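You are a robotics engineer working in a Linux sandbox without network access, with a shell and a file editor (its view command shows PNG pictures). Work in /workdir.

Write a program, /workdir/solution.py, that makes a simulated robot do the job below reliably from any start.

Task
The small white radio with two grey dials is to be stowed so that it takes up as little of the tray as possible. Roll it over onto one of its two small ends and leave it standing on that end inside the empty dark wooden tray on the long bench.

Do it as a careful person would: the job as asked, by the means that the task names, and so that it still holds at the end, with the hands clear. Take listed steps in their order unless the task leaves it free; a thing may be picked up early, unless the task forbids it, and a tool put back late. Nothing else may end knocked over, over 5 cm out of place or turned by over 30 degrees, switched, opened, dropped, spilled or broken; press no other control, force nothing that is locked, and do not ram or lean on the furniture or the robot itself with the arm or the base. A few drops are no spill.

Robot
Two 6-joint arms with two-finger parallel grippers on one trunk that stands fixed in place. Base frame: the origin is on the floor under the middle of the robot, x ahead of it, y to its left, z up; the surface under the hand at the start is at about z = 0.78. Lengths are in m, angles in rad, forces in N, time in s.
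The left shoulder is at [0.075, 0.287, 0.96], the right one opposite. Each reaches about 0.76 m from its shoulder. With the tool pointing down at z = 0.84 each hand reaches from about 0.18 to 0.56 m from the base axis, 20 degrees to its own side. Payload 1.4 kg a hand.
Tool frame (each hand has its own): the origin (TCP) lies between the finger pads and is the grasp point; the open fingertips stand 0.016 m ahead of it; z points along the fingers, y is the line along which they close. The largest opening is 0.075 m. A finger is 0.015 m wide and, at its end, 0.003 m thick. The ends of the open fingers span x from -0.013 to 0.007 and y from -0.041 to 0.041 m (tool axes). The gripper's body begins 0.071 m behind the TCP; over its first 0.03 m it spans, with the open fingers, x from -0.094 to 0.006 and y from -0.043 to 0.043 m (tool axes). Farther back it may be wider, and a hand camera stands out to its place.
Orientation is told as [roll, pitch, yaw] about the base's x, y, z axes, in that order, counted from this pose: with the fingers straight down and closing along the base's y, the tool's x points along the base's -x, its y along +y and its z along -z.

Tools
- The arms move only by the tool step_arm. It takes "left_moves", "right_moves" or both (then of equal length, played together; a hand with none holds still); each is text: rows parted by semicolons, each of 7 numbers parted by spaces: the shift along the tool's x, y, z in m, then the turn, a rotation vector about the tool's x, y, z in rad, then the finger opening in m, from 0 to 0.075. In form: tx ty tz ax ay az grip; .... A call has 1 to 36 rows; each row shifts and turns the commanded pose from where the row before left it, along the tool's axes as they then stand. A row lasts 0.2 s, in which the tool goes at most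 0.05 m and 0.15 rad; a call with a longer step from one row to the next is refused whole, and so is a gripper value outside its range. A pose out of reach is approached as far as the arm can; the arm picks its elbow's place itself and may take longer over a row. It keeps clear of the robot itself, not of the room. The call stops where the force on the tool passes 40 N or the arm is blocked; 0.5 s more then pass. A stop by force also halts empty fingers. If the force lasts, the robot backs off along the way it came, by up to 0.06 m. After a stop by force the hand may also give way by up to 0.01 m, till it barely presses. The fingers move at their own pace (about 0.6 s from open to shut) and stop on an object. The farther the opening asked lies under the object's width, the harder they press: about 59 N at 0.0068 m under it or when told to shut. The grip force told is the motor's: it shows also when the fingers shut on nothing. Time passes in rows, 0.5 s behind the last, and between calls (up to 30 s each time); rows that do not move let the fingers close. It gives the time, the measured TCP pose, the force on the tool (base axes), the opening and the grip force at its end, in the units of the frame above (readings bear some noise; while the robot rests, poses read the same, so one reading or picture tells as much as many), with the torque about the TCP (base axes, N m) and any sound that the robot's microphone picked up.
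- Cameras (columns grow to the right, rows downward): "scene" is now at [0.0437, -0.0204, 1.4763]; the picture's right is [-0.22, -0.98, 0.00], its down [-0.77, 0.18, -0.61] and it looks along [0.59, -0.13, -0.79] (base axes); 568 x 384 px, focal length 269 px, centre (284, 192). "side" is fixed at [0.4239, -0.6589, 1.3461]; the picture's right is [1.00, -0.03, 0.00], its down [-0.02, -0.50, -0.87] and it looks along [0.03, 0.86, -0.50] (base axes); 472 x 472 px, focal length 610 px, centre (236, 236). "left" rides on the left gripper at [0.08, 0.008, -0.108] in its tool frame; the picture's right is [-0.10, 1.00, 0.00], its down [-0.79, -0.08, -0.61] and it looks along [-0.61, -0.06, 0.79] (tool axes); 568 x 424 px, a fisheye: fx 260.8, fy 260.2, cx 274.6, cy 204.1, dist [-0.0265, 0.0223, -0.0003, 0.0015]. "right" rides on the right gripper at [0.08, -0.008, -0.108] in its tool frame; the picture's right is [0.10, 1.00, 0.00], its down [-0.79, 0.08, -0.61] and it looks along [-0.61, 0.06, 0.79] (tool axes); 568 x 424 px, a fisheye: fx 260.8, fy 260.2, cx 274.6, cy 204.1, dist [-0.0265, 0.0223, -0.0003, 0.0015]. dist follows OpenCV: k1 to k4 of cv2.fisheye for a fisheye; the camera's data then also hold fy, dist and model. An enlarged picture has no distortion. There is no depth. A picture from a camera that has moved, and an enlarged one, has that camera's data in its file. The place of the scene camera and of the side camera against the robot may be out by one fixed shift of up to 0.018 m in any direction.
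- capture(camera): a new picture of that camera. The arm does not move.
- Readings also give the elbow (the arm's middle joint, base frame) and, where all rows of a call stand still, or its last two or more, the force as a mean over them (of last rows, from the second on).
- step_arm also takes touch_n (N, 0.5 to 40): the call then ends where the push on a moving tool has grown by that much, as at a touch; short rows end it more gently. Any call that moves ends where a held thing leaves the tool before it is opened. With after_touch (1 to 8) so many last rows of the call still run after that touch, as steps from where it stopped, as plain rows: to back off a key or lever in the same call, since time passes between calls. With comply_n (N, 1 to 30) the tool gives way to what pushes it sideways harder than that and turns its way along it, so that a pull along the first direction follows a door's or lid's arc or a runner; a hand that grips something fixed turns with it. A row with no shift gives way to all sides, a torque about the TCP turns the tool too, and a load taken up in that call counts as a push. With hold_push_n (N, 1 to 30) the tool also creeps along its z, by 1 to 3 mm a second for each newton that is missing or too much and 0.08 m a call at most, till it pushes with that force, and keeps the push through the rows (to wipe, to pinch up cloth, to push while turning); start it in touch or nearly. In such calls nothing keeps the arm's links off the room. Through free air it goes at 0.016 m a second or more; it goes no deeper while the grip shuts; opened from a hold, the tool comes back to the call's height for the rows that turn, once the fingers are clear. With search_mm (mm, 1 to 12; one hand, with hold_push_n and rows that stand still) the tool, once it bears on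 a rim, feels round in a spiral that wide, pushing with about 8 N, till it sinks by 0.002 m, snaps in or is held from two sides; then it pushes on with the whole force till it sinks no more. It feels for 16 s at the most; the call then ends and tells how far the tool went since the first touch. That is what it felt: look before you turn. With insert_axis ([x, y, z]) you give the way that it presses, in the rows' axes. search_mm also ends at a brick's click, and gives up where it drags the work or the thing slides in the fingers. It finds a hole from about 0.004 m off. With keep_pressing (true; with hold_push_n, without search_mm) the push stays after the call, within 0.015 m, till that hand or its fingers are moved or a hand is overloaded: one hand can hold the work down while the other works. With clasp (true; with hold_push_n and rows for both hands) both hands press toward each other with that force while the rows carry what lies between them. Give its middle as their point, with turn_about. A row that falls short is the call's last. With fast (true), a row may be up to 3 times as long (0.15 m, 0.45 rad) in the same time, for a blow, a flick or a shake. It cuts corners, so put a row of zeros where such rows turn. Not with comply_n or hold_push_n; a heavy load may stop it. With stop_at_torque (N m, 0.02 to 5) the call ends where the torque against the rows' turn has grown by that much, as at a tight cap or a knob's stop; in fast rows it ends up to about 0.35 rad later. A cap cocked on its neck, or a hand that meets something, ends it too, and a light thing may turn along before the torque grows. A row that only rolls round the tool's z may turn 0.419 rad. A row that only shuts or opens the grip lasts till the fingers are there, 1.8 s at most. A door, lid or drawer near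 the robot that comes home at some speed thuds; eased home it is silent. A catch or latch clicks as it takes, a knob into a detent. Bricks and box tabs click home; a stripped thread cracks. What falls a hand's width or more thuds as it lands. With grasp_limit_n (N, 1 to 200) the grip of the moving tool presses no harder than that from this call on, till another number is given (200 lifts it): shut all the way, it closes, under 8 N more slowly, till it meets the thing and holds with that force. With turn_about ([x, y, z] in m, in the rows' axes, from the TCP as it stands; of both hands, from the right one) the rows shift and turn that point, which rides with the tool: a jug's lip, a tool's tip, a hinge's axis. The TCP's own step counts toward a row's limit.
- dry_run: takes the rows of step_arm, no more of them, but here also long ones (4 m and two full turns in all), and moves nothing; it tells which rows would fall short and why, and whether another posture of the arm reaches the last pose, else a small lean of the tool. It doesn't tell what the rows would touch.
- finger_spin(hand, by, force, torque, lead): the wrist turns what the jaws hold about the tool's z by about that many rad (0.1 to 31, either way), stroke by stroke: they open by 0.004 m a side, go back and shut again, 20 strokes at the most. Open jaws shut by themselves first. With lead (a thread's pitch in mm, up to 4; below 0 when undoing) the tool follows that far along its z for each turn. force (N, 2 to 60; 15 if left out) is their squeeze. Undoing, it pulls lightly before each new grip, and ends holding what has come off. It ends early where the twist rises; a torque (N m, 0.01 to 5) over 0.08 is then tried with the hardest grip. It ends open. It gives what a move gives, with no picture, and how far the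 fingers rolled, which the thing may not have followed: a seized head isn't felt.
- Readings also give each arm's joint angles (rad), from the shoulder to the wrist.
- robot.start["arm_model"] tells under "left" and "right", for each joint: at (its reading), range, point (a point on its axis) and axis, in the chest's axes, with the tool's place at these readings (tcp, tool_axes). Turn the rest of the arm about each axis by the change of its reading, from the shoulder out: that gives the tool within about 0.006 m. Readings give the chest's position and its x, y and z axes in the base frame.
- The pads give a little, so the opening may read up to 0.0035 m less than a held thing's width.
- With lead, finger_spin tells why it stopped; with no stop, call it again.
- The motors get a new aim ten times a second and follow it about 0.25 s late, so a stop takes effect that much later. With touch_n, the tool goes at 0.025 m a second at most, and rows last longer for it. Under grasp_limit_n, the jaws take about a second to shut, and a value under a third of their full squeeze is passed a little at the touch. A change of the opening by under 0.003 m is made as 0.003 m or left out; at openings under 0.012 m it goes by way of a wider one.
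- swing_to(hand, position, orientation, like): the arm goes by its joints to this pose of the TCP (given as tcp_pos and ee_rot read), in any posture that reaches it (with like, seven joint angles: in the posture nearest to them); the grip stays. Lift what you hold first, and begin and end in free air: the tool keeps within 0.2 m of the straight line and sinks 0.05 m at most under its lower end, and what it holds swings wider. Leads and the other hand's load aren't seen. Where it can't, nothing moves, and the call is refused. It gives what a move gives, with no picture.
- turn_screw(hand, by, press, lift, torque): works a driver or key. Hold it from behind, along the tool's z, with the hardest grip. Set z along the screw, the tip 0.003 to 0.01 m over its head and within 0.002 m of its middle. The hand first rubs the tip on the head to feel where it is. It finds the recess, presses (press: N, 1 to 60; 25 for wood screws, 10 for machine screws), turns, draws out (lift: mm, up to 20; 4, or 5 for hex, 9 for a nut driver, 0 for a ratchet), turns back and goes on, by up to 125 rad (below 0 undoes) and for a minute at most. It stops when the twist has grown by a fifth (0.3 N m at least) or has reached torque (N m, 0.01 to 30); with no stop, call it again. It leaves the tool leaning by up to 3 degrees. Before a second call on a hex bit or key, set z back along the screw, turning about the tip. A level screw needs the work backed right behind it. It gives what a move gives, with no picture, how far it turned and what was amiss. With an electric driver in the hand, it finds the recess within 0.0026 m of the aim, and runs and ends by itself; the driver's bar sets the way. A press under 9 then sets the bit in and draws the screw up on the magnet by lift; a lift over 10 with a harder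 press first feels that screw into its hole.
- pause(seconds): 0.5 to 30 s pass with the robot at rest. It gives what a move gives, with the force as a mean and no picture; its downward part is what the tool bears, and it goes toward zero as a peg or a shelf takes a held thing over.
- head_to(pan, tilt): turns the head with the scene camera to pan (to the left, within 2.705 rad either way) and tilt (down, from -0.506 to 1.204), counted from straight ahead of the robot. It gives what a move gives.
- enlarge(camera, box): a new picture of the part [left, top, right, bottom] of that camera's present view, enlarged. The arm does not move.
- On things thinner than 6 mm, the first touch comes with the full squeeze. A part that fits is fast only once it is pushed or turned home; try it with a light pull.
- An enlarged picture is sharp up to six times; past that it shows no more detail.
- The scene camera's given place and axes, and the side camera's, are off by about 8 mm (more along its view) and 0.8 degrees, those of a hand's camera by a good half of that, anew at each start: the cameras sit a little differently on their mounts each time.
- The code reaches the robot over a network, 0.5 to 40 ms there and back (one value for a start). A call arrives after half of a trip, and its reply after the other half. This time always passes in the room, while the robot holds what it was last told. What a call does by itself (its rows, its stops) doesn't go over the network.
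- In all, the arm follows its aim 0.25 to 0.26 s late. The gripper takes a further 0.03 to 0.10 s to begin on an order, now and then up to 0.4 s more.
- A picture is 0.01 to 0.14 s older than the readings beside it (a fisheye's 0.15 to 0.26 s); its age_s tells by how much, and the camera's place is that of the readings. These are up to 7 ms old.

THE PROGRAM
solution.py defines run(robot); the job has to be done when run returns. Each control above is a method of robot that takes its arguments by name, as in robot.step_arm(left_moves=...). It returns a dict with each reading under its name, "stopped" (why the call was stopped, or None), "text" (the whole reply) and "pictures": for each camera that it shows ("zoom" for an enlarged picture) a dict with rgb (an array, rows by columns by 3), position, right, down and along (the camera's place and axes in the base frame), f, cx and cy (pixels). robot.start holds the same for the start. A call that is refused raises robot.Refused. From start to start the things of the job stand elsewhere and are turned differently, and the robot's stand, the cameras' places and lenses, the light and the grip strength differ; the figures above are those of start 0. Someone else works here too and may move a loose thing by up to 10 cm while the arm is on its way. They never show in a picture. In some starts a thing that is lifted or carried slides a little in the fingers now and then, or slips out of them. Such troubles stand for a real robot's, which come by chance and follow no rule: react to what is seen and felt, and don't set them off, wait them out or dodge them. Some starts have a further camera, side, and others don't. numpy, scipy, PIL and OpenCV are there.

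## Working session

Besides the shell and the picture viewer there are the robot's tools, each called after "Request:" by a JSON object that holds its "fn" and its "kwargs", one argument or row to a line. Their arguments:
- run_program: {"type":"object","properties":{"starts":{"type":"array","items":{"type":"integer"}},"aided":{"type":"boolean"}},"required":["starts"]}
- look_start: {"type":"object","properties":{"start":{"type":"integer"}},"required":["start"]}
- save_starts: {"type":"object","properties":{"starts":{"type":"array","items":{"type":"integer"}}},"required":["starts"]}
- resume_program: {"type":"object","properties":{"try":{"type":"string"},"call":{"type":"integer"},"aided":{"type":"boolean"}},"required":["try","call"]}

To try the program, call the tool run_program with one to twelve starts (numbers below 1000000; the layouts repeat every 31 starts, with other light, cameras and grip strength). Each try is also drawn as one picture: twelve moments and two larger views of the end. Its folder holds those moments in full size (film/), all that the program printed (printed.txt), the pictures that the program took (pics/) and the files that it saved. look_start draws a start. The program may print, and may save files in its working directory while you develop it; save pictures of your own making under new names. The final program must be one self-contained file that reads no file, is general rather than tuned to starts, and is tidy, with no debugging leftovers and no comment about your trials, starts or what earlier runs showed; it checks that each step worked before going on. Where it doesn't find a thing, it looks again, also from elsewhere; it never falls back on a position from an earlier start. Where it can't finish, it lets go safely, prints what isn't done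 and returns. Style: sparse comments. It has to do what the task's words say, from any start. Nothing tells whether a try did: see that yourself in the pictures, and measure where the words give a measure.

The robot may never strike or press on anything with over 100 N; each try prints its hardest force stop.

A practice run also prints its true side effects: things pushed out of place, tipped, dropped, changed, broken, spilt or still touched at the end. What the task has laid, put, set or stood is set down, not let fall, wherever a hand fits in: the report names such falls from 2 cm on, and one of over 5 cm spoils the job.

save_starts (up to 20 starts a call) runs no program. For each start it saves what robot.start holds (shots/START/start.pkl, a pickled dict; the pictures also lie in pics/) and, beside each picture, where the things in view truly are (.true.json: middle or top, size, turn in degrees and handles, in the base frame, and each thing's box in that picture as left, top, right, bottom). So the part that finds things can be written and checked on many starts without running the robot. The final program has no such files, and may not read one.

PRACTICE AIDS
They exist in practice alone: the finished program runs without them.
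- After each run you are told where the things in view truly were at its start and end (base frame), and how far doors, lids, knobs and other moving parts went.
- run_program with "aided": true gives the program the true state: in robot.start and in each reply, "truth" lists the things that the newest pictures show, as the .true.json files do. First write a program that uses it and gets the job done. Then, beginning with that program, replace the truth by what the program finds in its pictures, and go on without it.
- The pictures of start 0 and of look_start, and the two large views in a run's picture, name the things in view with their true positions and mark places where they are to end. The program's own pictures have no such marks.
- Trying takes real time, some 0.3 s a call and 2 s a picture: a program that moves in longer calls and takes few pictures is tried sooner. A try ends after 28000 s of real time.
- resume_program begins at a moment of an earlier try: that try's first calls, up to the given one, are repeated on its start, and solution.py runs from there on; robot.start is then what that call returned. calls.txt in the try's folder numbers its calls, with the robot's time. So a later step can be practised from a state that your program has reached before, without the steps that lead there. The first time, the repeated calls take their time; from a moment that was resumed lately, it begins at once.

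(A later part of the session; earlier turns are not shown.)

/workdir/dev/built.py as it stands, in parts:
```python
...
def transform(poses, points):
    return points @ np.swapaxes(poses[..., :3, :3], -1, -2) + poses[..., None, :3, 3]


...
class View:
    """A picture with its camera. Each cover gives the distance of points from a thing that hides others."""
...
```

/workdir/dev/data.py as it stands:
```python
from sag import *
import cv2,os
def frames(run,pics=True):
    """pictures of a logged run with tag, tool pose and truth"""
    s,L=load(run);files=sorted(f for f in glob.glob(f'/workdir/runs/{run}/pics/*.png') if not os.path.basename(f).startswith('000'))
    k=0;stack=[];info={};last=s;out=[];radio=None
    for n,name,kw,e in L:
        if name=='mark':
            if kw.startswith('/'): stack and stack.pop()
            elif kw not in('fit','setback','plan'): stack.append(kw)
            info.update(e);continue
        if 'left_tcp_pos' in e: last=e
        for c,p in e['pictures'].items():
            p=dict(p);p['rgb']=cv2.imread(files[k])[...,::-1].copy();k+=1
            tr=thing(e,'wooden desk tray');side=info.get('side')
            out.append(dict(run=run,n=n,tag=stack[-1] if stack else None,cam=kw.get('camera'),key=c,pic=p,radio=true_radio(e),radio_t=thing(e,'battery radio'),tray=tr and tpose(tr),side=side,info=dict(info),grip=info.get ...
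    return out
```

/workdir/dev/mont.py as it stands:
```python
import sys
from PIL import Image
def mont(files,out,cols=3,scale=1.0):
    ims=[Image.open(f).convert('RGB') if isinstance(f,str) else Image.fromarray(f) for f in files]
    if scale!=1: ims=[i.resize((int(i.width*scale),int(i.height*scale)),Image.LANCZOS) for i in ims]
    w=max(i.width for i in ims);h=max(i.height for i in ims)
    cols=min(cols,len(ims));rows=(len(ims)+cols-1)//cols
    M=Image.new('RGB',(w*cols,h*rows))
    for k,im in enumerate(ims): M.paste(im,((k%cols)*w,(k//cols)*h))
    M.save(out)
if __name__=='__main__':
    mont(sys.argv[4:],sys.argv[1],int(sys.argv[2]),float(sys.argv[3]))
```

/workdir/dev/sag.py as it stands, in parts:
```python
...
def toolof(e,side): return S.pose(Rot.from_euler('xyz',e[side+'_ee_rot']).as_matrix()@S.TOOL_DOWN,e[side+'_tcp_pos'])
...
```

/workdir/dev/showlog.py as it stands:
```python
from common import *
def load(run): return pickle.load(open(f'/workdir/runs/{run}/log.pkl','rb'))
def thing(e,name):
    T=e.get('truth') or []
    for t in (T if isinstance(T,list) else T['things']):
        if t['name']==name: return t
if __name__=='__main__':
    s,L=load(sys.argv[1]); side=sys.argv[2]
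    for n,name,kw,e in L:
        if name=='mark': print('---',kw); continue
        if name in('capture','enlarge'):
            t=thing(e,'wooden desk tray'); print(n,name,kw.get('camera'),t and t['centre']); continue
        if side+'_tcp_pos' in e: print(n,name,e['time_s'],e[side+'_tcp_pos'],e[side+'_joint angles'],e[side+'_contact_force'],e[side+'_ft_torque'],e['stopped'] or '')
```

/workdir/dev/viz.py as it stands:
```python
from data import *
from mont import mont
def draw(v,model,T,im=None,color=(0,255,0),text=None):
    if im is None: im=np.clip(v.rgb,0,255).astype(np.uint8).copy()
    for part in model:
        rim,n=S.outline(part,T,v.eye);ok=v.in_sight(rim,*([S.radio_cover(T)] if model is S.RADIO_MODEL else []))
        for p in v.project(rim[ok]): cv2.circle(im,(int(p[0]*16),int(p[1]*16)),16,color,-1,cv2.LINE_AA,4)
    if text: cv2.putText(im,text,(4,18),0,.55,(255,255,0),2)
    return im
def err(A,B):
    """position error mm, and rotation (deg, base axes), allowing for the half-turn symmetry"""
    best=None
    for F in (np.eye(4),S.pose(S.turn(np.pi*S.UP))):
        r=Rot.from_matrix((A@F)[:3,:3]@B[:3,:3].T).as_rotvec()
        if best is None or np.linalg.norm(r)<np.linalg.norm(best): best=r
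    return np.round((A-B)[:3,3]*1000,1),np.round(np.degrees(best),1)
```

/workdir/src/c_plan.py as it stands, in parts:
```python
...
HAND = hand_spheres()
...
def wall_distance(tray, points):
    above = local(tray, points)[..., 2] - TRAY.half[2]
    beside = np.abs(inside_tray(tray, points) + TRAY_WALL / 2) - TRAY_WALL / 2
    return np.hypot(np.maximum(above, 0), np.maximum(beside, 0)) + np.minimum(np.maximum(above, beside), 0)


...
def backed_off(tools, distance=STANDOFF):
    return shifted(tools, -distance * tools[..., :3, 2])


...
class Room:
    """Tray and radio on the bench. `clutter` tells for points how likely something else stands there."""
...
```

```bash
cd /workdir/dev; python rep.py -f 018_start23 | grep -v "sight_radio\|fit radio" | cut -c1-140 | awk '!s[$0]++' | head -150
```

```text
== 018_start23
   4 true radio [0.587, -0.161, 0.815] yaw -33.0 tilt 0 tray [0.334, 0.038]
   5 survey radio [0.588, -0.164, 0.815] up [0. 0. 1.] tray [0.334, 0.036]
   5 plan right lean 30 off -0.01 ease 0.78 goal [0.312, 0.064, 0.859] cam up True
       8 true radio [0.587, -0.161, 0.815] tilt 0 foot 0.78 in tool [0.017, 0.001, 0.132] w 0.075
       11 true radio [0.587, -0.161, 0.815] tilt 0 foot 0.78 in tool [0.0, -0.0, 0.08] w 0.075
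       14 true radio [0.587, -0.161, 0.815] tilt 0 foot 0.78 in tool [0.0, 0.002, 0.048] w 0.075
       18 true radio [0.587, -0.161, 0.815] tilt 0 foot 0.78 in tool [0.004, -0.001, -0.004] w 0.075
     18 grasp t 24.4 off [0.005, 0.012]
       24 true radio [0.584, -0.163, 0.924] tilt 4 foot 0.884 in tool [0.006, -0.002, -0.001] w 0.0598
       24 grip [0.004, 0.0, 0.025] lean 47
     24 carry t 31.5 off [0.002, 0.003]
       28 true radio [0.31, 0.059, 0.974] tilt 66 foot 0.889 in tool [0.011, -0.005, 0.014] w 0.0598
       28 grip [0.004, -0.0, 0.022] lean 24
       28 fit tray [0.51] [0.32] [0.325, 0.033, 0.796]
   29 true radio [0.31, 0.059, 0.974] yaw -44.0 tilt 66 tray [0.334, 0.038]
       29 fit tray [0.51] [0.32] [0.325, 0.033, 0.796]
       29 /sight_tray bias rot [-1.7  2.3 -2.8] goal [0.312, 0.064, 0.859]
     29 carry t 42.2 off [0.006, 0.021]
       33 true radio [0.28, 0.061, 0.967] tilt 89 foot 0.89 in tool [0.008, -0.007, 0.014] w 0.0598
       33 grip [0.003, -0.0, 0.022] lean 23
       33 fit tray [0.13] [0.13] [0.321, 0.037, 0.796]
   34 true radio [0.28, 0.061, 0.967] yaw 14.0 tilt 89 tray [0.334, 0.038]
       34 fit tray [0.13] [0.13] [0.321, 0.037, 0.796]
       34 /sight_tray bias rot [-2.   3.1 -2.5] goal [0.287, 0.066, 0.859]
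       37 true radio [0.278, 0.062, 0.889] tilt 90 foot 0.813 in tool [0.009, -0.005, 0.011] w 0.0598
       37 grip [0.003, -0.001, 0.021] lean 23
       37 fit tray [0.43] [0.39] [0.327, 0.043, 0.796]
       37 /sight_tray bias rot [-2.5  4.5 -1.1] goal [0.287, 0.066, 0.859]
   37 SETBACK the radio cannot be stood in the tray with this grip
     37 put_back t 51.1 off [0.001, 0.002]
     37 carry t 51.1 off [0.001, 0.002]
       42 true radio [0.597, -0.169, 0.939] tilt 14 foot 0.886 in tool [0.001, -0.002, 0.013] w 0.0598
       42 grip [-0.006, -0.0, 0.026] lean 21
     42 touch_down t 63.9 off [0.003, 0.012]
     46 withdraw t 72.5 off [0.007, 0.036]
   52 true radio [0.58, -0.165, 0.815] yaw -32.0 tilt 0 tray [0.334, 0.038]
   53 survey radio [0.581, -0.168, 0.815] up [0. 0. 1.] tray [0.334, 0.036]
   53 plan right lean 25 off -0.03 ease 0.83 goal [0.312, 0.064, 0.859] cam up True
       56 true radio [0.58, -0.165, 0.815] tilt 0 foot 0.78 in tool [-0.008, 0.002, 0.14] w 0.0747
       59 true radio [0.58, -0.165, 0.815] tilt 0 foot 0.78 in tool [-0.018, 0.003, 0.087] w 0.0747
       62 true radio [0.58, -0.165, 0.815] tilt 0 foot 0.78 in tool [-0.016, 0.004, 0.058] w 0.0747
       65 true radio [0.58, -0.165, 0.815] tilt 0 foot 0.78 in tool [-0.017, 0.002, 0.003] w 0.0747
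     65 grasp t 100.4 off [0.001, 0.002]
       69 true radio [0.58, -0.166, 0.919] tilt 2 foot 0.881 in tool [-0.015, 0.001, 0.008] w 0.0598
       69 grip [-0.024, 0.0, 0.019] lean 27
     69 carry t 106.4 off [0.002, 0.003]
       73 true radio [0.311, 0.061, 0.969] tilt 91 foot 0.891 in tool [-0.018, -0.004, 0.013] w 0.0598
       73 grip [-0.023, -0.0, 0.019] lean 27
       73 fit tray [0.16] [0.07] [0.329, 0.036, 0.809]
   74 true radio [0.311, 0.061, 0.969] yaw 40.0 tilt 91 tray [0.334, 0.038]
       74 fit tray [0.16] [0.07] [0.329, 0.037, 0.81]
   74 SETBACK the tray is not to be seen under the hand
       74 /sight_tray bias rot [0. 0. 0.] goal [0.312, 0.064, 0.859]
     74 put_back t 117.0 off [0.006, 0.022]
     74 carry t 117.0 off [0.006, 0.022]
       78 true radio [0.583, -0.169, 0.933] tilt 3 foot 0.894 in tool [-0.02, -0.0, 0.009] w 0.0598
       78 grip [-0.028, -0.0, 0.022] lean 28
     78 touch_down t 127.8 off [0.008, 0.021]
     82 withdraw t 135.9 off [0.001, 0.008]
   88 true radio [0.58, -0.168, 0.815] yaw -32.0 tilt 0 tray [0.334, 0.038]
   89 survey radio [0.581, -0.171, 0.815] up [ 0. -0.  1.] tray [0.334, 0.036]
   89 plan right lean 25 off -0.04 ease 0.83 goal [0.312, 0.064, 0.859] cam up True
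       92 true radio [0.58, -0.168, 0.815] tilt 0 foot 0.78 in tool [-0.018, 0.001, 0.144] w 0.0747
       95 true radio [0.58, -0.168, 0.815] tilt 0 foot 0.78 in tool [-0.029, 0.006, 0.089] w 0.0747
       98 true radio [0.58, -0.168, 0.815] tilt 0 foot 0.78 in tool [-0.025, 0.005, 0.061] w 0.0747
       102 true radio [0.58, -0.168, 0.815] tilt 0 foot 0.78 in tool [-0.025, 0.002, 0.006] w 0.0747
     102 grasp t 164.7 off [0.002, 0.01]
       108 true radio [0.576, -0.169, 0.918] tilt 1 foot 0.881 in tool [-0.025, 0.001, 0.008] w 0.0598
       108 grip [-0.034, 0.0, 0.019] lean 24
     108 carry t 171.3 off [0.006, 0.012]
       112 true radio [0.311, 0.062, 0.97] tilt 91 foot 0.891 in tool [-0.027, -0.003, 0.013] w 0.0598
       112 grip [-0.033, -0.0, 0.02] lean 24
       112 fit tray [0.17] [0.06] [0.329, 0.037, 0.812]
   113 true radio [0.311, 0.062, 0.97] yaw 43.0 tilt 91 tray [0.334, 0.038]
       113 fit tray [0.17] [0.06] [0.329, 0.036, 0.812]
   113 SETBACK the tray is not to be seen under the hand
       113 /sight_tray bias rot [0. 0. 0.] goal [0.312, 0.064, 0.859]
     113 put_back t 181.8 off [0.007, 0.02]
     113 carry t 181.8 off [0.007, 0.02]
       117 true radio [0.58, -0.17, 0.928] tilt 1 foot 0.891 in tool [-0.026, 0.0, 0.007] w 0.0598
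       117 grip [-0.033, 0.0, 0.02] lean 25
     117 touch_down t 192.6 off [0.004, 0.022]
     121 withdraw t 200.8 off [0.004, 0.021]
   127 true radio [0.577, -0.171, 0.815] yaw -33.0 tilt 0 tray [0.334, 0.038]
   128 survey radio [0.578, -0.174, 0.815] up [-0.  0.  1.] tray [0.334, 0.036]
   128 plan right lean 30 off 0.0 ease 0.44 goal [0.337, 0.061, 0.859] cam up True
       131 true radio [0.577, -0.171, 0.815] tilt 0 foot 0.78 in tool [0.024, 0.001, 0.126] w 0.0747
       134 true radio [0.577, -0.171, 0.815] tilt 0 foot 0.78 in tool [0.01, 0.001, 0.075] w 0.0747
       137 true radio [0.577, -0.171, 0.815] tilt 0 foot 0.78 in tool [0.01, 0.001, 0.044] w 0.0747
       141 true radio [0.577, -0.171, 0.815] tilt 0 foot 0.78 in tool [0.011, -0.001, -0.008] w 0.0747
     141 grasp t 230.1 off [0.004, 0.004]
   144 STOP stopped in row 8 (right hand): the held thing left the tool; the comma width 0.0
   144 SETBACK the right arm stopped: stopped in row 8 (right hand): the he
     144 withdraw t 235.5 off [0.0, 0.0]
   151 true radio [0.58, -0.177, 0.815] yaw -31.0 tilt 0 tray [0.334, 0.038]
   152 survey radio [0.581, -0.18, 0.815] up [-0. -0.  1.] tray [0.334, 0.036]
   152 plan right lean 30 off -0.01 ease 0.65 goal [0.312, 0.064, 0.859] cam up True
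       155 true radio [0.58, -0.177, 0.815] tilt 0 foot 0.78 in tool [0.014, 0.002, 0.131] w 0.075
       158 true radio [0.58, -0.177, 0.815] tilt 0 foot 0.78 in tool [-0.001, 0.001, 0.08] w 0.075
       161 true radio [0.58, -0.177, 0.815] tilt 0 foot 0.78 in tool [0.001, 0.003, 0.048] w 0.075
       165 true radio [0.58, -0.177, 0.815] tilt 0 foot 0.78 in tool [0.003, -0.0, -0.004] w 0.075
     165 grasp t 265.8 off [0.005, 0.012]
       171 true radio [0.578, -0.179, 0.928] tilt 1 foot 0.892 in tool [0.004, -0.001, -0.002] w 0.0601
       171 grip [-0.003, 0.001, 0.011] lean 31
     171 carry t 273.2 off [0.003, 0.006]
       175 true radio [0.308, 0.058, 0.972] tilt 89 foot 0.894 in tool [0.003, -0.005, 0.003] w 0.0601
       175 grip [-0.003, 0.0, 0.011] lean 31
       175 fit tray [0.28] [0.11] [0.328, 0.04, 0.808]
   176 true radio [0.308, 0.058, 0.972] yaw 21.0 tilt 89 tray [0.334, 0.038]
       176 fit tray [0.28] [0.11] [0.328, 0.04, 0.808]
   176 SETBACK the tray is not to be seen under the hand
       176 /sight_tray bias rot [0. 0. 0.] goal [0.312, 0.064, 0.859]
     176 put_back t 283.6 off [0.008, 0.026]
     176 carry t 283.6 off [0.008, 0.026]
       180 true radio [0.584, -0.182, 0.931] tilt 1 foot 0.895 in tool [0.001, -0.002, -0.001] w 0.0598
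       180 grip [-0.005, -0.001, 0.012] lean 31
     180 touch_down t 294.2 off [0.007, 0.022]
     184 withdraw t 302.4 off [0.003, 0.013]
   190 true radio [0.579, -0.18, 0.815] yaw -31.0 tilt 0 tray [0.334, 0.038]
   191 survey radio [0.58, -0.183, 0.815] up [0. 0. 1.] tray [0.334, 0.036]
   191 plan right lean 25 off -0.04 ease 0.83 goal [0.312, 0.064, 0.859] cam up True
       194 true radio [0.579, -0.18, 0.815] tilt 0 foot 0.78 in tool [-0.018, 0.005, 0.143] w 0.0747
       197 true radio [0.579, -0.18, 0.815] tilt 0 foot 0.78 in tool [-0.029, 0.005, 0.089] w 0.0747
       200 true radio [0.579, -0.18, 0.815] tilt 0 foot 0.78 in tool [-0.028, 0.006, 0.059] w 0.0747
       204 true radio [0.579, -0.18, 0.815] tilt 0 foot 0.78 in tool [-0.025, 0.002, 0.007] w 0.0747
     204 grasp t 331.2 off [0.002, 0.01]
       209 true radio [0.576, -0.181, 0.92] tilt 2 foot 0.884 in tool [-0.025, 0.001, 0.009] w 0.0598
       209 grip [-0.033, 0.0, 0.02] lean 25
     209 carry t 338.0 off [0.003, 0.014]
       213 true radio [0.308, 0.064, 0.965] tilt 98 foot 0.883 in tool [-0.029, -0.003, 0.02] w 0.0598
       213 grip [-0.034, -0.001, 0.029] lean 34
       213 fit tray [0.19] [0.06] [0.328, 0.037, 0.81]
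   214 true radio [0.308, 0.064, 0.965] yaw 81.0 tilt 98 tray [0.334, 0.038]
       214 fit tray [0.19] [0.06] [0.328, 0.037, 0.81]
   214 SETBACK the tray is not to be seen under the hand
       214 /sight_tray bias rot [0. 0. 0.] goal [0.312, 0.064, 0.859]
     214 put_back t 348.5 off [0.007, 0.02]
     214 carry t 348.5 off [0.007, 0.02]
       218 true radio [0.582, -0.185, 0.939] tilt 8 foot 0.893 in tool [-0.028, 0.001, 0.015] w 0.0598
       218 grip [-0.034, -0.001, 0.028] lean 33
     218 touch_down t 359.3 off [0.004, 0.02]
     222 withdraw t 367.7 off [0.004, 0.018]
   228 true radio [0.581, -0.185, 0.815] yaw -31.0 tilt 0 tray [0.334, 0.038]
   229 survey radio [0.582, -0.188, 0.815] up [0. 0. 1.] tray [0.334, 0.036]
   229 plan right lean 30 off -0.01 ease 0.71 goal [0.312, 0.064, 0.859] cam up True
       232 true radio [0.581, -0.185, 0.815] tilt 0 foot 0.78 in tool [0.017, 0.001, 0.129] w 0.0747
       235 true radio [0.581, -0.185, 0.815] tilt 0 foot 0.78 in tool [0.001, -0.002, 0.081] w 0.0747
       239 true radio [0.581, -0.185, 0.815] tilt 0 foot 0.78 in tool [0.001, 0.001, 0.048] w 0.0747
       243 true radio [0.581, -0.185, 0.815] tilt 0 foot 0.78 in tool [0.003, 0.0, -0.004] w 0.0747
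```

```bash
cd /workdir/dev; cat > t24.py <<'E'
from viz import *
run=sys.argv[1];ims=[]
for f in frames(run):
    if f['tag'] in('sight_tray',) and f['key'] in('left','right'):
        v=S.View(f['pic']);i=f['info']
        im=draw(v,S.TRAY_MODEL,i['bias']@i['room_tray'],text=f"{run} {f['n']}")
        ims.append(im); ims.append((v.maps['tray']*255).astype(np.uint8))
mont(ims[:int(sys.argv[2])],'/workdir/pics/a.png',4,0.8)
E
python t24.py 018_start23 12
```

```text
(no output)
```

View /workdir/pics/a.png

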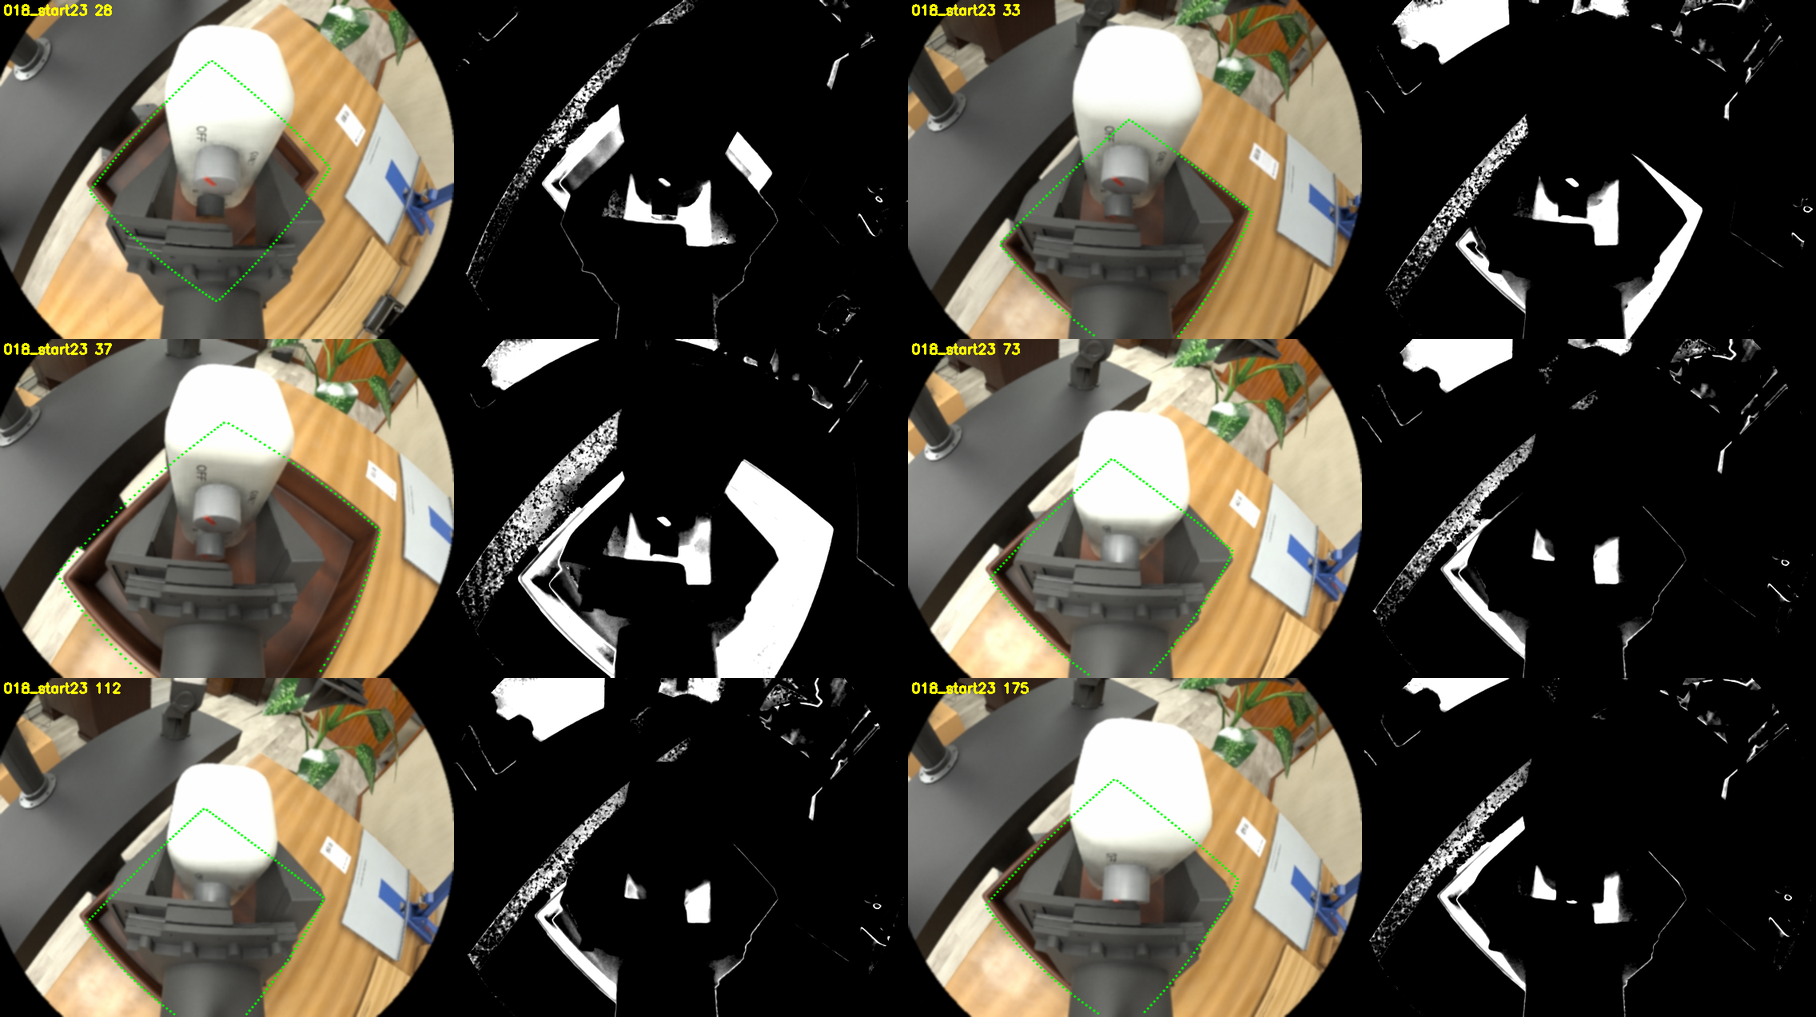

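```bash
cd /workdir/dev; python rep.py -f 018_start23 | grep -v "sight_radio" | cut -c1-140 | awk '!s[$0]++' | awk '$1>=243'; cat rep.py
```

```text
== 018_start23
       243 true radio [0.581, -0.185, 0.815] tilt 0 foot 0.78 in tool [0.003, 0.0, -0.004] w 0.0747
       243 fit radio [0.91 1.   0.42] [0.83 0.64 0.15] [0.593, -0.192, 0.806]
       243 fit radio [0.91 1.   0.42] [0.84 0.65 0.13] [0.593, -0.192, 0.805]
       243 fit radio [0.92 1.   0.46] [0.84 0.63 0.  ] [0.593, -0.191, 0.806]
       243 fit radio [0.91 1.   0.46] [0.83 0.64 0.19] [0.593, -0.192, 0.806]
       243 fit radio [0.91 1.   0.42] [0.85 0.69 0.18] [0.593, -0.192, 0.805]
       243 fit radio [0.92 1.   0.46] [0.82 0.63 0.01] [0.593, -0.192, 0.806]
     243 grasp t 396.8 off [0.003, 0.006]
   246 STOP stopped in row 10 (right hand): the held thing left the tool; the comm width 0.0
   246 SETBACK the right arm stopped: stopped in row 10 (right hand): the h
     246 withdraw t 402.6 off [0.0, 0.0]
   253 true radio [0.587, -0.185, 0.815] yaw -26.0 tilt 0 tray [0.334, 0.038]
   254 survey radio [0.589, -0.188, 0.815] up [-0. -0.  1.] tray [0.334, 0.036]
   254 plan right lean 30 off -0.01 ease 0.83 goal [0.312, 0.064, 0.859] cam up True
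       257 true radio [0.587, -0.185, 0.815] tilt 0 foot 0.78 in tool [0.014, 0.003, 0.13] w 0.0747
       257 fit radio [0.95 1.   1.  ] [0.95 1.   0.73] [0.597, -0.192, 0.805]
       260 true radio [0.587, -0.185, 0.815] tilt 0 foot 0.78 in tool [-0.001, -0.001, 0.08] w 0.0747
       260 fit radio [0.95 1.   1.  ] [0.94 0.96 0.58] [0.598, -0.195, 0.805]
       264 true radio [0.587, -0.185, 0.815] tilt 0 foot 0.78 in tool [0.005, 0.001, 0.049] w 0.0747
       264 fit radio [0.95 1.   1.  ] [0.93 0.77 0.68] [0.598, -0.193, 0.806]
       264 fit radio [0.95 1.   1.  ] [0.93 0.77 0.65] [0.598, -0.193, 0.806]
       268 true radio [0.587, -0.185, 0.815] tilt 0 foot 0.78 in tool [0.005, -0.001, -0.004] w 0.0747
       268 fit radio [0.92 1.   0.42] [0.85 0.5  0.3 ] [0.599, -0.191, 0.806]
       268 fit radio [0.92 1.   0.42] [0.86 0.5  0.3 ] [0.599, -0.191, 0.806]
     268 grasp t 433.2 off [0.005, 0.017]
       274 true radio [0.576, -0.183, 0.886] tilt 2 foot 0.848 in tool [0.034, -0.003, 0.03] w 0.0595
       274 fit radio [0.92 1.   0.54] [0.09 0.14 0.08] [0.601, -0.195, 0.919]
       274 fit radio [0.79 1.   1.  ] [0.69 0.44 0.56] [0.589, -0.188, 0.878]
       274 fit radio [0.79 1.   1.  ] [0.69 0.44 0.57] [0.589, -0.188, 0.878]
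       274 grip [0.027, -0.001, 0.044] lean 32
     274 carry t 440.6 off [0.004, 0.008]
       278 true radio [0.307, 0.058, 0.966] tilt 88 foot 0.887 in tool [0.032, -0.008, 0.037] w 0.0595
       278 fit radio [0.77 1.   1.  ] [0.71 0.27 0.41] [0.311, 0.064, 0.957]
       278 grip [0.027, -0.002, 0.044] lean 31
       278 fit tray [0.37] [0.34] [0.323, 0.036, 0.797]
       278 /sight_tray bias rot [-1.8  3.3 -2.2] goal [0.312, 0.064, 0.859]
     278 carry t 451.7 off [0.003, 0.025]
       282 true radio [0.286, 0.086, 0.966] tilt 90 foot 0.89 in tool [0.03, -0.006, 0.035] w 0.0595
       282 fit radio [0.79 1.   1.  ] [0.57 0.29 0.15] [0.286, 0.093, 0.958]
       282 fit radio [0.79 1.   1.  ] [0.58 0.28 0.16] [0.286, 0.093, 0.958]
       282 fit radio [0.79 1.   1.  ] [0.57 0.28 0.15] [0.286, 0.093, 0.958]
       282 fit radio [0.74 1.   0.33] [0.26 0.28 0.27] [0.275, 0.108, 0.958]
       282 grip [0.027, -0.002, 0.044] lean 31
       282 fit tray [0.38] [0.32] [0.319, 0.034, 0.795]
       282 /sight_tray bias rot [ 1.1  4.8 -1. ] goal [0.29, 0.091, 0.859]
       285 true radio [0.28, 0.081, 0.887] tilt 94 foot 0.809 in tool [0.029, -0.008, 0.038] w 0.0595
       285 fit radio [0.79 1.   1.  ] [0.57 0.21 0.19] [0.281, 0.088, 0.881]
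       285 fit radio [0.76 1.   0.  ] [0.33 0.47 0.  ] [0.274, 0.098, 0.885]
       285 fit radio [0.86 0.75 0.  ] [0.35 0.26 0.  ] [0.272, 0.101, 0.887]
       285 grip [0.027, -0.002, 0.044] lean 31
       285 fit tray [0.48] [0.42] [0.327, 0.037, 0.797]
       285 /sight_tray bias rot [ 0.3  4.2 -1.4] goal [0.29, 0.091, 0.859]
     285 touch_down t 459.3 off [0.001, 0.008]
       290 true radio [0.288, 0.085, 0.861] tilt 93 foot 0.784 in tool [0.031, -0.007, 0.036] w 0.0595
       290 fit radio [0.79 1.   1.  ] [0.58 0.21 0.36] [0.288, 0.092, 0.853]
       290 fit radio [0.76 1.   0.  ] [0.38 0.44 0.  ] [0.282, 0.102, 0.857]
       290 fit radio [0.85 0.75 0.  ] [0.41 0.2  0.  ] [0.28, 0.105, 0.859]
       290 fit radio [0.77 1.   0.  ] [0.32 0.4  0.  ] [0.283, 0.101, 0.856]
       290 fit radio [0.79 1.   1.  ] [0.58 0.23 0.36] [0.288, 0.092, 0.853]
       290 grip [0.027, -0.002, 0.045] lean 31
       290 fit tray [0.52] [0.46] [0.329, 0.038, 0.797]
       290 /sight_tray bias rot [-1.2  4.2 -1.1] goal [0.29, 0.091, 0.859]
     290 withdraw t 464.9 off [0.001, 0.011]
   296 true radio [0.309, 0.067, 0.859] yaw 56.0 tilt 90 tray [0.355, 0.017]
   297 survey radio [0.309, 0.065, 0.859] up [-1.  0.  0.] tray [0.355, 0.015]
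from sag import *
r3=lambda a:np.round(a,3).tolist()
def report(run,full=False):
    s,L=load(run);side=None;last=s;grip=None;print('==',run);R0=None
    for n,name,kw,e in L:
        if name!='mark':
            if 'left_tcp_pos' in e: last=e
            if e.get('stopped'): print('  ',n,'STOP',e['stopped'][:70],'width',e[side+'_gripper_width'])
            if name=='capture' and side and kw['camera']==side:
                R=true_radio(e);t=thing(e,'battery radio');T=toolof(last,side)
                if t and full: print('      ',n,'true radio',t['centre'],'tilt',t['tilt'],'foot',t['foot_top_z'][0],'in tool',r3(S.local(T,np.array(t['centre']))),'w',last[side+'_gripper_width'])
            if name=='capture' and kw['camera']=='scene':
                t=thing(e,'battery radio');tr=thing(e,'wooden desk tray')
                if t: print('  ',n,'true radio',t['centre'],'yaw',t['yaw'],'tilt',t['tilt'],'tray',tr and tr['centre'][:2])
            continue
        if kw=='/survey': print('  ',n,'survey radio',r3(e['room_radio'][:3,3]),'up',np.round(e['room_radio'][2,:3],2),'tray',r3(e['room_tray'][:2,3]))
        elif kw=='plan': ease=e['ease']
        elif kw=='approach':
            side=e['side'];g=e['grip'];G=e['room_radio']@g;P=e['goal']@g
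            print('  ',n,'plan',side,'lean',round(np.degrees(np.arccos(-G[2,2]))),'off',r3(g[0,3]),'ease',round(ease,2),'goal',r3(e['goal'][:3,3]),'cam up',P[2,0]>0)
        elif kw=='setback': print('  ',n,'SETBACK',e['why'][:60])
        elif kw=='fit' and full: print('      ',n,'fit',e['model'],np.round(e['sighting'][1],2),np.round(e['sighting'][2],2),r3(e['sighting'][0][:3,3]))
        elif kw in('/sight_grip',) and full: print('      ',n,'grip',r3(np.linalg.inv(e['grip'])[:3,3]),'lean',round(np.degrees(np.arcsin(abs(e['grip'][0,2])))))
        elif kw in('/sight_tray','/sight_radio') and full: print('      ',n,kw,'bias rot',np.round(np.degrees(Rot.from_matrix(e['bias'][:3,:3]).as_rotvec()),1),'goal',r3(e['goal'][:3,3]))
        elif kw in('grasp','carry','touch_down','put_back','withdraw') and full: print('    ',n,kw,'t',last['time_s'],'off',r3(S.gap(e['target'],toolof(last,side))))
if __name__=='__main__':
    for r in sys.argv[1:]:
        if r!='-f': report(r,'-f' in sys.argv)
```

```bash
cd /workdir; cat > solution.py <<'E'
def run(robot):
    robot.pause(seconds=1.0)
E
```

```text
(no output)
```

Request:
{"fn": "resume_program", "kwargs": {
  "try": "017_start23",
  "call": 104
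}}

```text
start 23: the program ran to its end; ended at 176 s after 1 calls; force stops 0; side effects: radio was dropped, not set down; picture: runs/019_start23/film.png
truly, at the start (base frame, m): battery radio middle [0.587, -0.161, 0.815], turned -33.0 degrees; wooden desk tray middle [0.334, 0.038, 0.807], turned 173.0 degrees; battery radio volume dial middle [0.558, -0.145, 0.858], turned to -0.0 degrees (shut 0.0, open 240.0); taxi receipt middle [0.52, 0.33, 0.781], its own corners [[0.48, 0.362, 0.78], [0.475, 0.306, 0.78], [0.56, 0.298, 0.78], [0.565, 0.355, 0.78]], 100% lying open; visitor badge middle [0.51, -0.33, 0.78], turned -87.0 degrees; battery radio tuning dial middle [0.613, -0.181, 0.858], turned to -0.0 degrees (shut 0.0, open 270.0); top bench drawer near the plant middle [0.438, 0.28, 0.64], slid to 0.0 (shut 0.0, open 0.39); postal scale tare key middle [0.502, -0.545, 0.81], slid to -0.0 (shut 0.0, open 0.002); postal scale middle [0.58, -0.49, 0.799], turned -90.0 degrees
truly, at the end (base frame, m): battery radio middle [0.322, 0.093, 0.814], turned -172.0 degrees; wooden desk tray middle [0.331, 0.039, 0.807], turned 174.0 degrees; postal scale tare key middle [0.502, -0.545, 0.81], slid to -0.0 (shut 0.0, open 0.002); visitor badge middle [0.51, -0.33, 0.78], turned -87.0 degrees; taxi receipt middle [0.52, 0.33, 0.781], its own corners [[0.48, 0.362, 0.78], [0.475, 0.306, 0.78], [0.56, 0.298, 0.78], [0.565, 0.355, 0.78]], 100% lying open; postal scale middle [0.58, -0.49, 0.799], turned -90.0 degrees; plant leaf middle [0.2, 0.831, 0.917], turned to -0.1 degrees (shut -40.0, open 40.0); battery radio tuning dial middle [0.295, 0.045, 0.817], turned to 0.0 degrees (shut 0.0, open 270.0); battery radio volume dial middle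 [0.361, 0.054, 0.817], turned to 3.0 degrees (shut 0.0, open 240.0); top bench drawer near the plant middle [0.438, 0.28, 0.64], slid to 0.0 (shut 0.0, open 0.39)
truly, parts that move: battery radio volume dial turns from 0 (shut) to 240 (open) degrees: -0 at the start, -0 to 3 on the way, 3 at the end; battery radio tuning dial turns from 0 (shut) to 270 (open) degrees: -0 at the start, -0 to -0 on the way, 0 at the end; top bench drawer near the plant slides from 0 (shut) to 390 (open) mm: 0 at the start, 0 to 0 on the way, 0 at the end; postal scale tare key slides from 0 (shut) to 2 (open) mm: -0 at the start, -0 to -0 on the way, -0 at the end; plant leaf turns from -40 (shut) to 40 (open) degrees: -0.1 at the start, -0.1 to -0.1 on the way, -0.1 at the end; label printer print key slides from 0 (shut) to 2 (open) mm: -0 at the start, -0 to -0 on the way, -0 at the end; two-hole punch lever turns from 0 (shut) to 50 (open) degrees: -0 at the start, -0 to -0 on the way, -0 at the end; label printer lid turns from 0 (shut) to 95 (open) degrees: -0 at the start, -0 to -0 on the way, -0 at the end
```

Request:
{"fn": "resume_program", "kwargs": {
  "try": "017_start23",
  "call": 73
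}}

```text
start 23: the program ran to its end; ended at 126 s after 1 calls; force stops 0; side effects: none; picture: runs/020_start23/film.png
truly, at the start (base frame, m): battery radio middle [0.587, -0.161, 0.815], turned -33.0 degrees; wooden desk tray middle [0.334, 0.038, 0.807], turned 173.0 degrees; battery radio volume dial middle [0.558, -0.145, 0.858], turned to -0.0 degrees (shut 0.0, open 240.0); taxi receipt middle [0.52, 0.33, 0.781], its own corners [[0.48, 0.362, 0.78], [0.475, 0.306, 0.78], [0.56, 0.298, 0.78], [0.565, 0.355, 0.78]], 100% lying open; visitor badge middle [0.51, -0.33, 0.78], turned -87.0 degrees; battery radio tuning dial middle [0.613, -0.181, 0.858], turned to -0.0 degrees (shut 0.0, open 270.0); top bench drawer near the plant middle [0.438, 0.28, 0.64], slid to 0.0 (shut 0.0, open 0.39); postal scale tare key middle [0.502, -0.545, 0.81], slid to -0.0 (shut 0.0, open 0.002); postal scale middle [0.58, -0.49, 0.799], turned -90.0 degrees
truly, at the end (base frame, m): battery radio middle [0.685, -0.123, 0.816], turned -167.0 degrees; wooden desk tray middle [0.334, 0.038, 0.807], turned 173.0 degrees; postal scale tare key middle [0.502, -0.545, 0.81], slid to -0.0 (shut 0.0, open 0.002); visitor badge middle [0.51, -0.33, 0.78], turned -87.0 degrees; taxi receipt middle [0.52, 0.33, 0.781], its own corners [[0.48, 0.362, 0.78], [0.475, 0.306, 0.78], [0.56, 0.298, 0.78], [0.565, 0.355, 0.78]], 100% lying open; postal scale middle [0.58, -0.49, 0.799], turned -90.0 degrees; plant leaf middle [0.2, 0.831, 0.917], turned to -0.1 degrees (shut -40.0, open 40.0); top bench drawer near the plant middle [0.438, 0.28, 0.64], slid to 0.0 (shut 0.0, open 0.39)
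truly, parts that move: battery radio volume dial turns from 0 (shut) to 240 (open) degrees: -0 at the start, -0 to 0.9 on the way, 0.9 at the end; battery radio tuning dial turns from 0 (shut) to 270 (open) degrees: -0 at the start, -0 to -0 on the way, 0 at the end; top bench drawer near the plant slides from 0 (shut) to 390 (open) mm: 0 at the start, 0 to 0 on the way, 0 at the end; postal scale tare key slides from 0 (shut) to 2 (open) mm: -0 at the start, -0 to -0 on the way, -0 at the end; plant leaf turns from -40 (shut) to 40 (open) degrees: -0.1 at the start, -0.1 to -0.1 on the way, -0.1 at the end; label printer print key slides from 0 (shut) to 2 (open) mm: -0 at the start, -0 to -0 on the way, -0 at the end; two-hole punch lever turns from 0 (shut) to 50 (open) degrees: -0 at the start, -0 to -0 on the way, -0 at the end; label printer lid turns from 0 (shut) to 95 (open) degrees: -0 at the start, -0 to -0 on the way, -0 at the end
```

Request:
{"fn": "resume_program", "kwargs": {
  "try": "016_start16",
  "call": 43
}}

```text
start 16: the program ran to its end; ended at 84 s after 1 calls; force stops 0; side effects: none; picture: runs/021_start16/film.png
truly, at the start (base frame, m): battery radio middle [0.511, -0.185, 0.815], turned 118.0 degrees; wooden desk tray middle [0.392, 0.102, 0.807], turned 157.0 degrees; battery radio tuning dial middle [0.498, -0.154, 0.858], turned to -0.0 degrees (shut 0.0, open 270.0); battery radio volume dial middle [0.529, -0.213, 0.858], turned to -0.0 degrees (shut 0.0, open 240.0); visitor badge middle [0.51, -0.33, 0.78], turned -87.0 degrees; postal scale tare key middle [0.502, -0.545, 0.81], slid to -0.0 (shut 0.0, open 0.002); postal scale middle [0.58, -0.49, 0.799], turned -90.0 degrees; taxi receipt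 middle [0.52, 0.33, 0.781], its own corners [[0.48, 0.362, 0.78], [0.475, 0.305, 0.78], [0.56, 0.298, 0.78], [0.565, 0.355, 0.78]], 100% lying open
truly, at the end (base frame, m): battery radio middle [0.414, 0.065, 0.814], turned -120.0 degrees; wooden desk tray middle [0.392, 0.102, 0.807], turned 157.0 degrees; postal scale tare key middle [0.502, -0.545, 0.81], slid to -0.0 (shut 0.0, open 0.002); visitor badge middle [0.51, -0.33, 0.78], turned -87.0 degrees; taxi receipt middle [0.52, 0.33, 0.781], its own corners [[0.48, 0.362, 0.78], [0.475, 0.305, 0.78], [0.56, 0.298, 0.78], [0.565, 0.355, 0.78]], 100% lying open; postal scale middle [0.58, -0.49, 0.799], turned -90.0 degrees; battery radio volume dial middle [0.393, 0.115, 0.811], turned to 0.0 degrees (shut 0.0, open 240.0); plant leaf middle [0.2, 0.831, 0.917], turned to -0.1 degrees (shut -40.0, open 40.0); battery radio tuning dial middle [0.36, 0.058, 0.811], turned to 0.0 degrees (shut 0.0, open 270.0); top bench drawer near the plant middle [0.438, 0.28, 0.64], slid to 0.0 (shut 0.0, open 0.39)
truly, parts that move: battery radio tuning dial turns from 0 (shut) to 270 (open) degrees: -0 at the start, -0 to -0 on the way, 0 at the end; battery radio volume dial turns from 0 (shut) to 240 (open) degrees: -0 at the start, -0 to -0 on the way, 0 at the end; postal scale tare key slides from 0 (shut) to 2 (open) mm: -0 at the start, -0 to -0 on the way, -0 at the end; plant leaf turns from -40 (shut) to 40 (open) degrees: -0.1 at the start, -0.1 to -0.1 on the way, -0.1 at the end; top bench drawer near the plant slides from 0 (shut) to 390 (open) mm: 0 at the start, 0 to 0 on the way, 0 at the end
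```

```bash
cd /workdir/dev; python mont.py /workdir/pics/a.png 3 0.9 ../runs/017_start23/pics/{093_zoom,097_right,104_right,111_right,118_right,130_zoom}.png
```

```text
(no output)
```

View /workdir/pics/a.png

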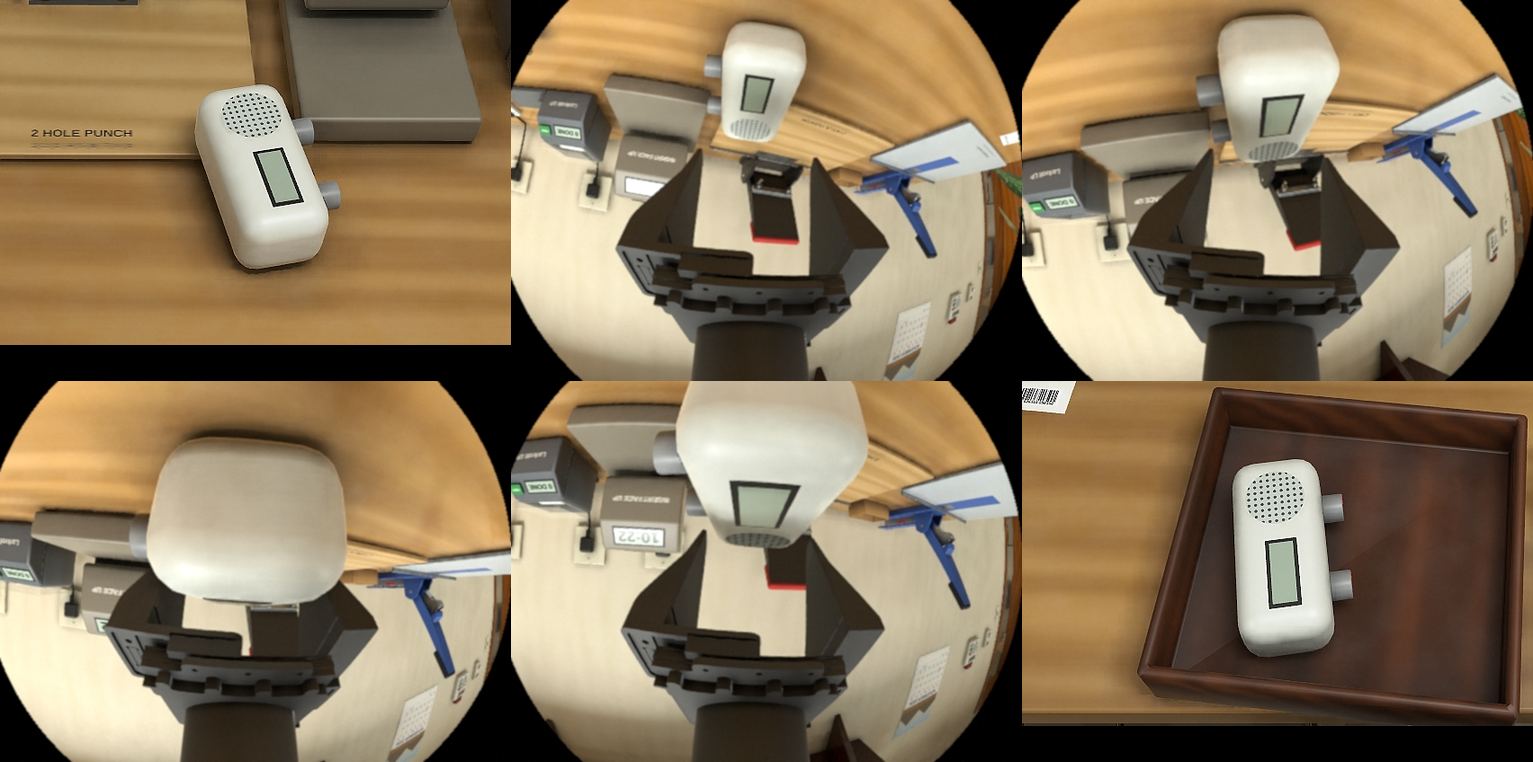

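```bash
cd /workdir/dev; cat > t25.py <<'E'
from sag import *
s,L=load('018_start23')
for n,name,kw,e in L:
    if n<284: continue
    if name=='mark':
        if kw=='withdraw': info=e;room=S.Room(e['bias']@e['room_tray'],e['room_radio'],None);print(e['target'],e['bias'])
        continue
    if 'right_tcp_pos' in e and name=='step_arm':
        T=toolof(e,'right');print(n,e['time_s'],T[:3,3],T[:3,2],e['right_contact_force'],e['right_gripper_width'],len(kw.get('right_moves','').split(';')))
T=info['target']
for d in np.arange(0,0.11,0.02):
    P=S.transform(S.backed_off(T,d),S.HAND[:,:3]);c=S.wall_distance(room.tray,P)-S.HAND[:,3];i=c.argmin();print(d,c.min().round(4),S.HAND[i],P[i])
E
python t25.py; ls ../runs/018_start23/pics/*right.png | tail -3;  python mont.py /workdir/pics/a.png 3 0.9 $(ls ../runs/018_start23/pics/*right.png | tail -3) 
```

```text
284 459.3 [0.3141 0.0482 0.8774] [-0.574   0.6815 -0.454 ] [4.1, 0.8, -4.1] 0.0595 1
286 461.5 [0.3195 0.0522 0.8563] [-0.5657  0.6853 -0.4586] [-4.0, -1.2, -2.0] 0.0595 7
287 463.4 [0.3209 0.0518 0.8507] [-0.5608  0.676  -0.4781] [-3.6, -0.5, 0.8] 0.0595 7
288 464.1 [0.3207 0.052  0.8509] [-0.5608  0.676  -0.4781] [-0.8, -0.4, 0.4] 0.0595 1
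289 464.9 [0.3208 0.0519 0.8508] [-0.5624  0.6748 -0.478 ] [-2.9, -0.4, 1.3] 0.0595 1
[[-0.2218  0.796  -0.5632  0.3201]
 [ 0.4224  0.599   0.6803  0.052 ]
 [ 0.8789 -0.087  -0.469   0.8507]
 [ 0.      0.      0.      1.    ]] [[ 0.9971  0.0186  0.0741 -0.0646]
 [-0.0202  0.9996  0.0203 -0.0071]
 [-0.0737 -0.0217  0.997   0.017 ]
 [ 0.      0.      0.      1.    ]]
291 466.4 [0.3205 0.0514 0.8511] [-0.5632  0.6745 -0.4773] [-3.3, -1.0, 0.7] 0.0744 3
292 469.4 [ 0.3753 -0.0137  0.9023] [-0.5611  0.6842 -0.4659] [-3.7, -0.2, 0.7] 0.0744 12
293 470.3 [ 0.3748 -0.0156  0.9201] [-0.5429  0.6966 -0.469 ] [1.9, 0.3, -2.0] 0.0744 2
294 477.0 [ 0.2648 -0.4244  1.01  ] [-0.0043 -0.0032 -1.    ] [2.4, 0.0, 0.2] 0.0744 31
0.0 0.0126 [-0.082  0.03  -0.086  0.015] [ 0.4106 -0.0231  0.8163]
0.02 0.0017 [-0.082  0.03  -0.086  0.015] [ 0.4219 -0.0367  0.8257]
0.04 -0.0051 [-0.084  0.052 -0.058  0.009] [ 0.4353 -0.019   0.8183]
0.06 0.0016 [-0.084  0.052 -0.058  0.009] [ 0.4466 -0.0326  0.8277]
0.08 0.0139 [-0.084 -0.052 -0.058  0.009] [ 0.3751 -0.1085  0.8461]
0.1 0.0278 [-0.084 -0.052 -0.058  0.009] [ 0.3863 -0.1221  0.8555]
../runs/018_start23/pics/316_right.png
../runs/018_start23/pics/319_right.png
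../runs/018_start23/pics/325_right.png
```

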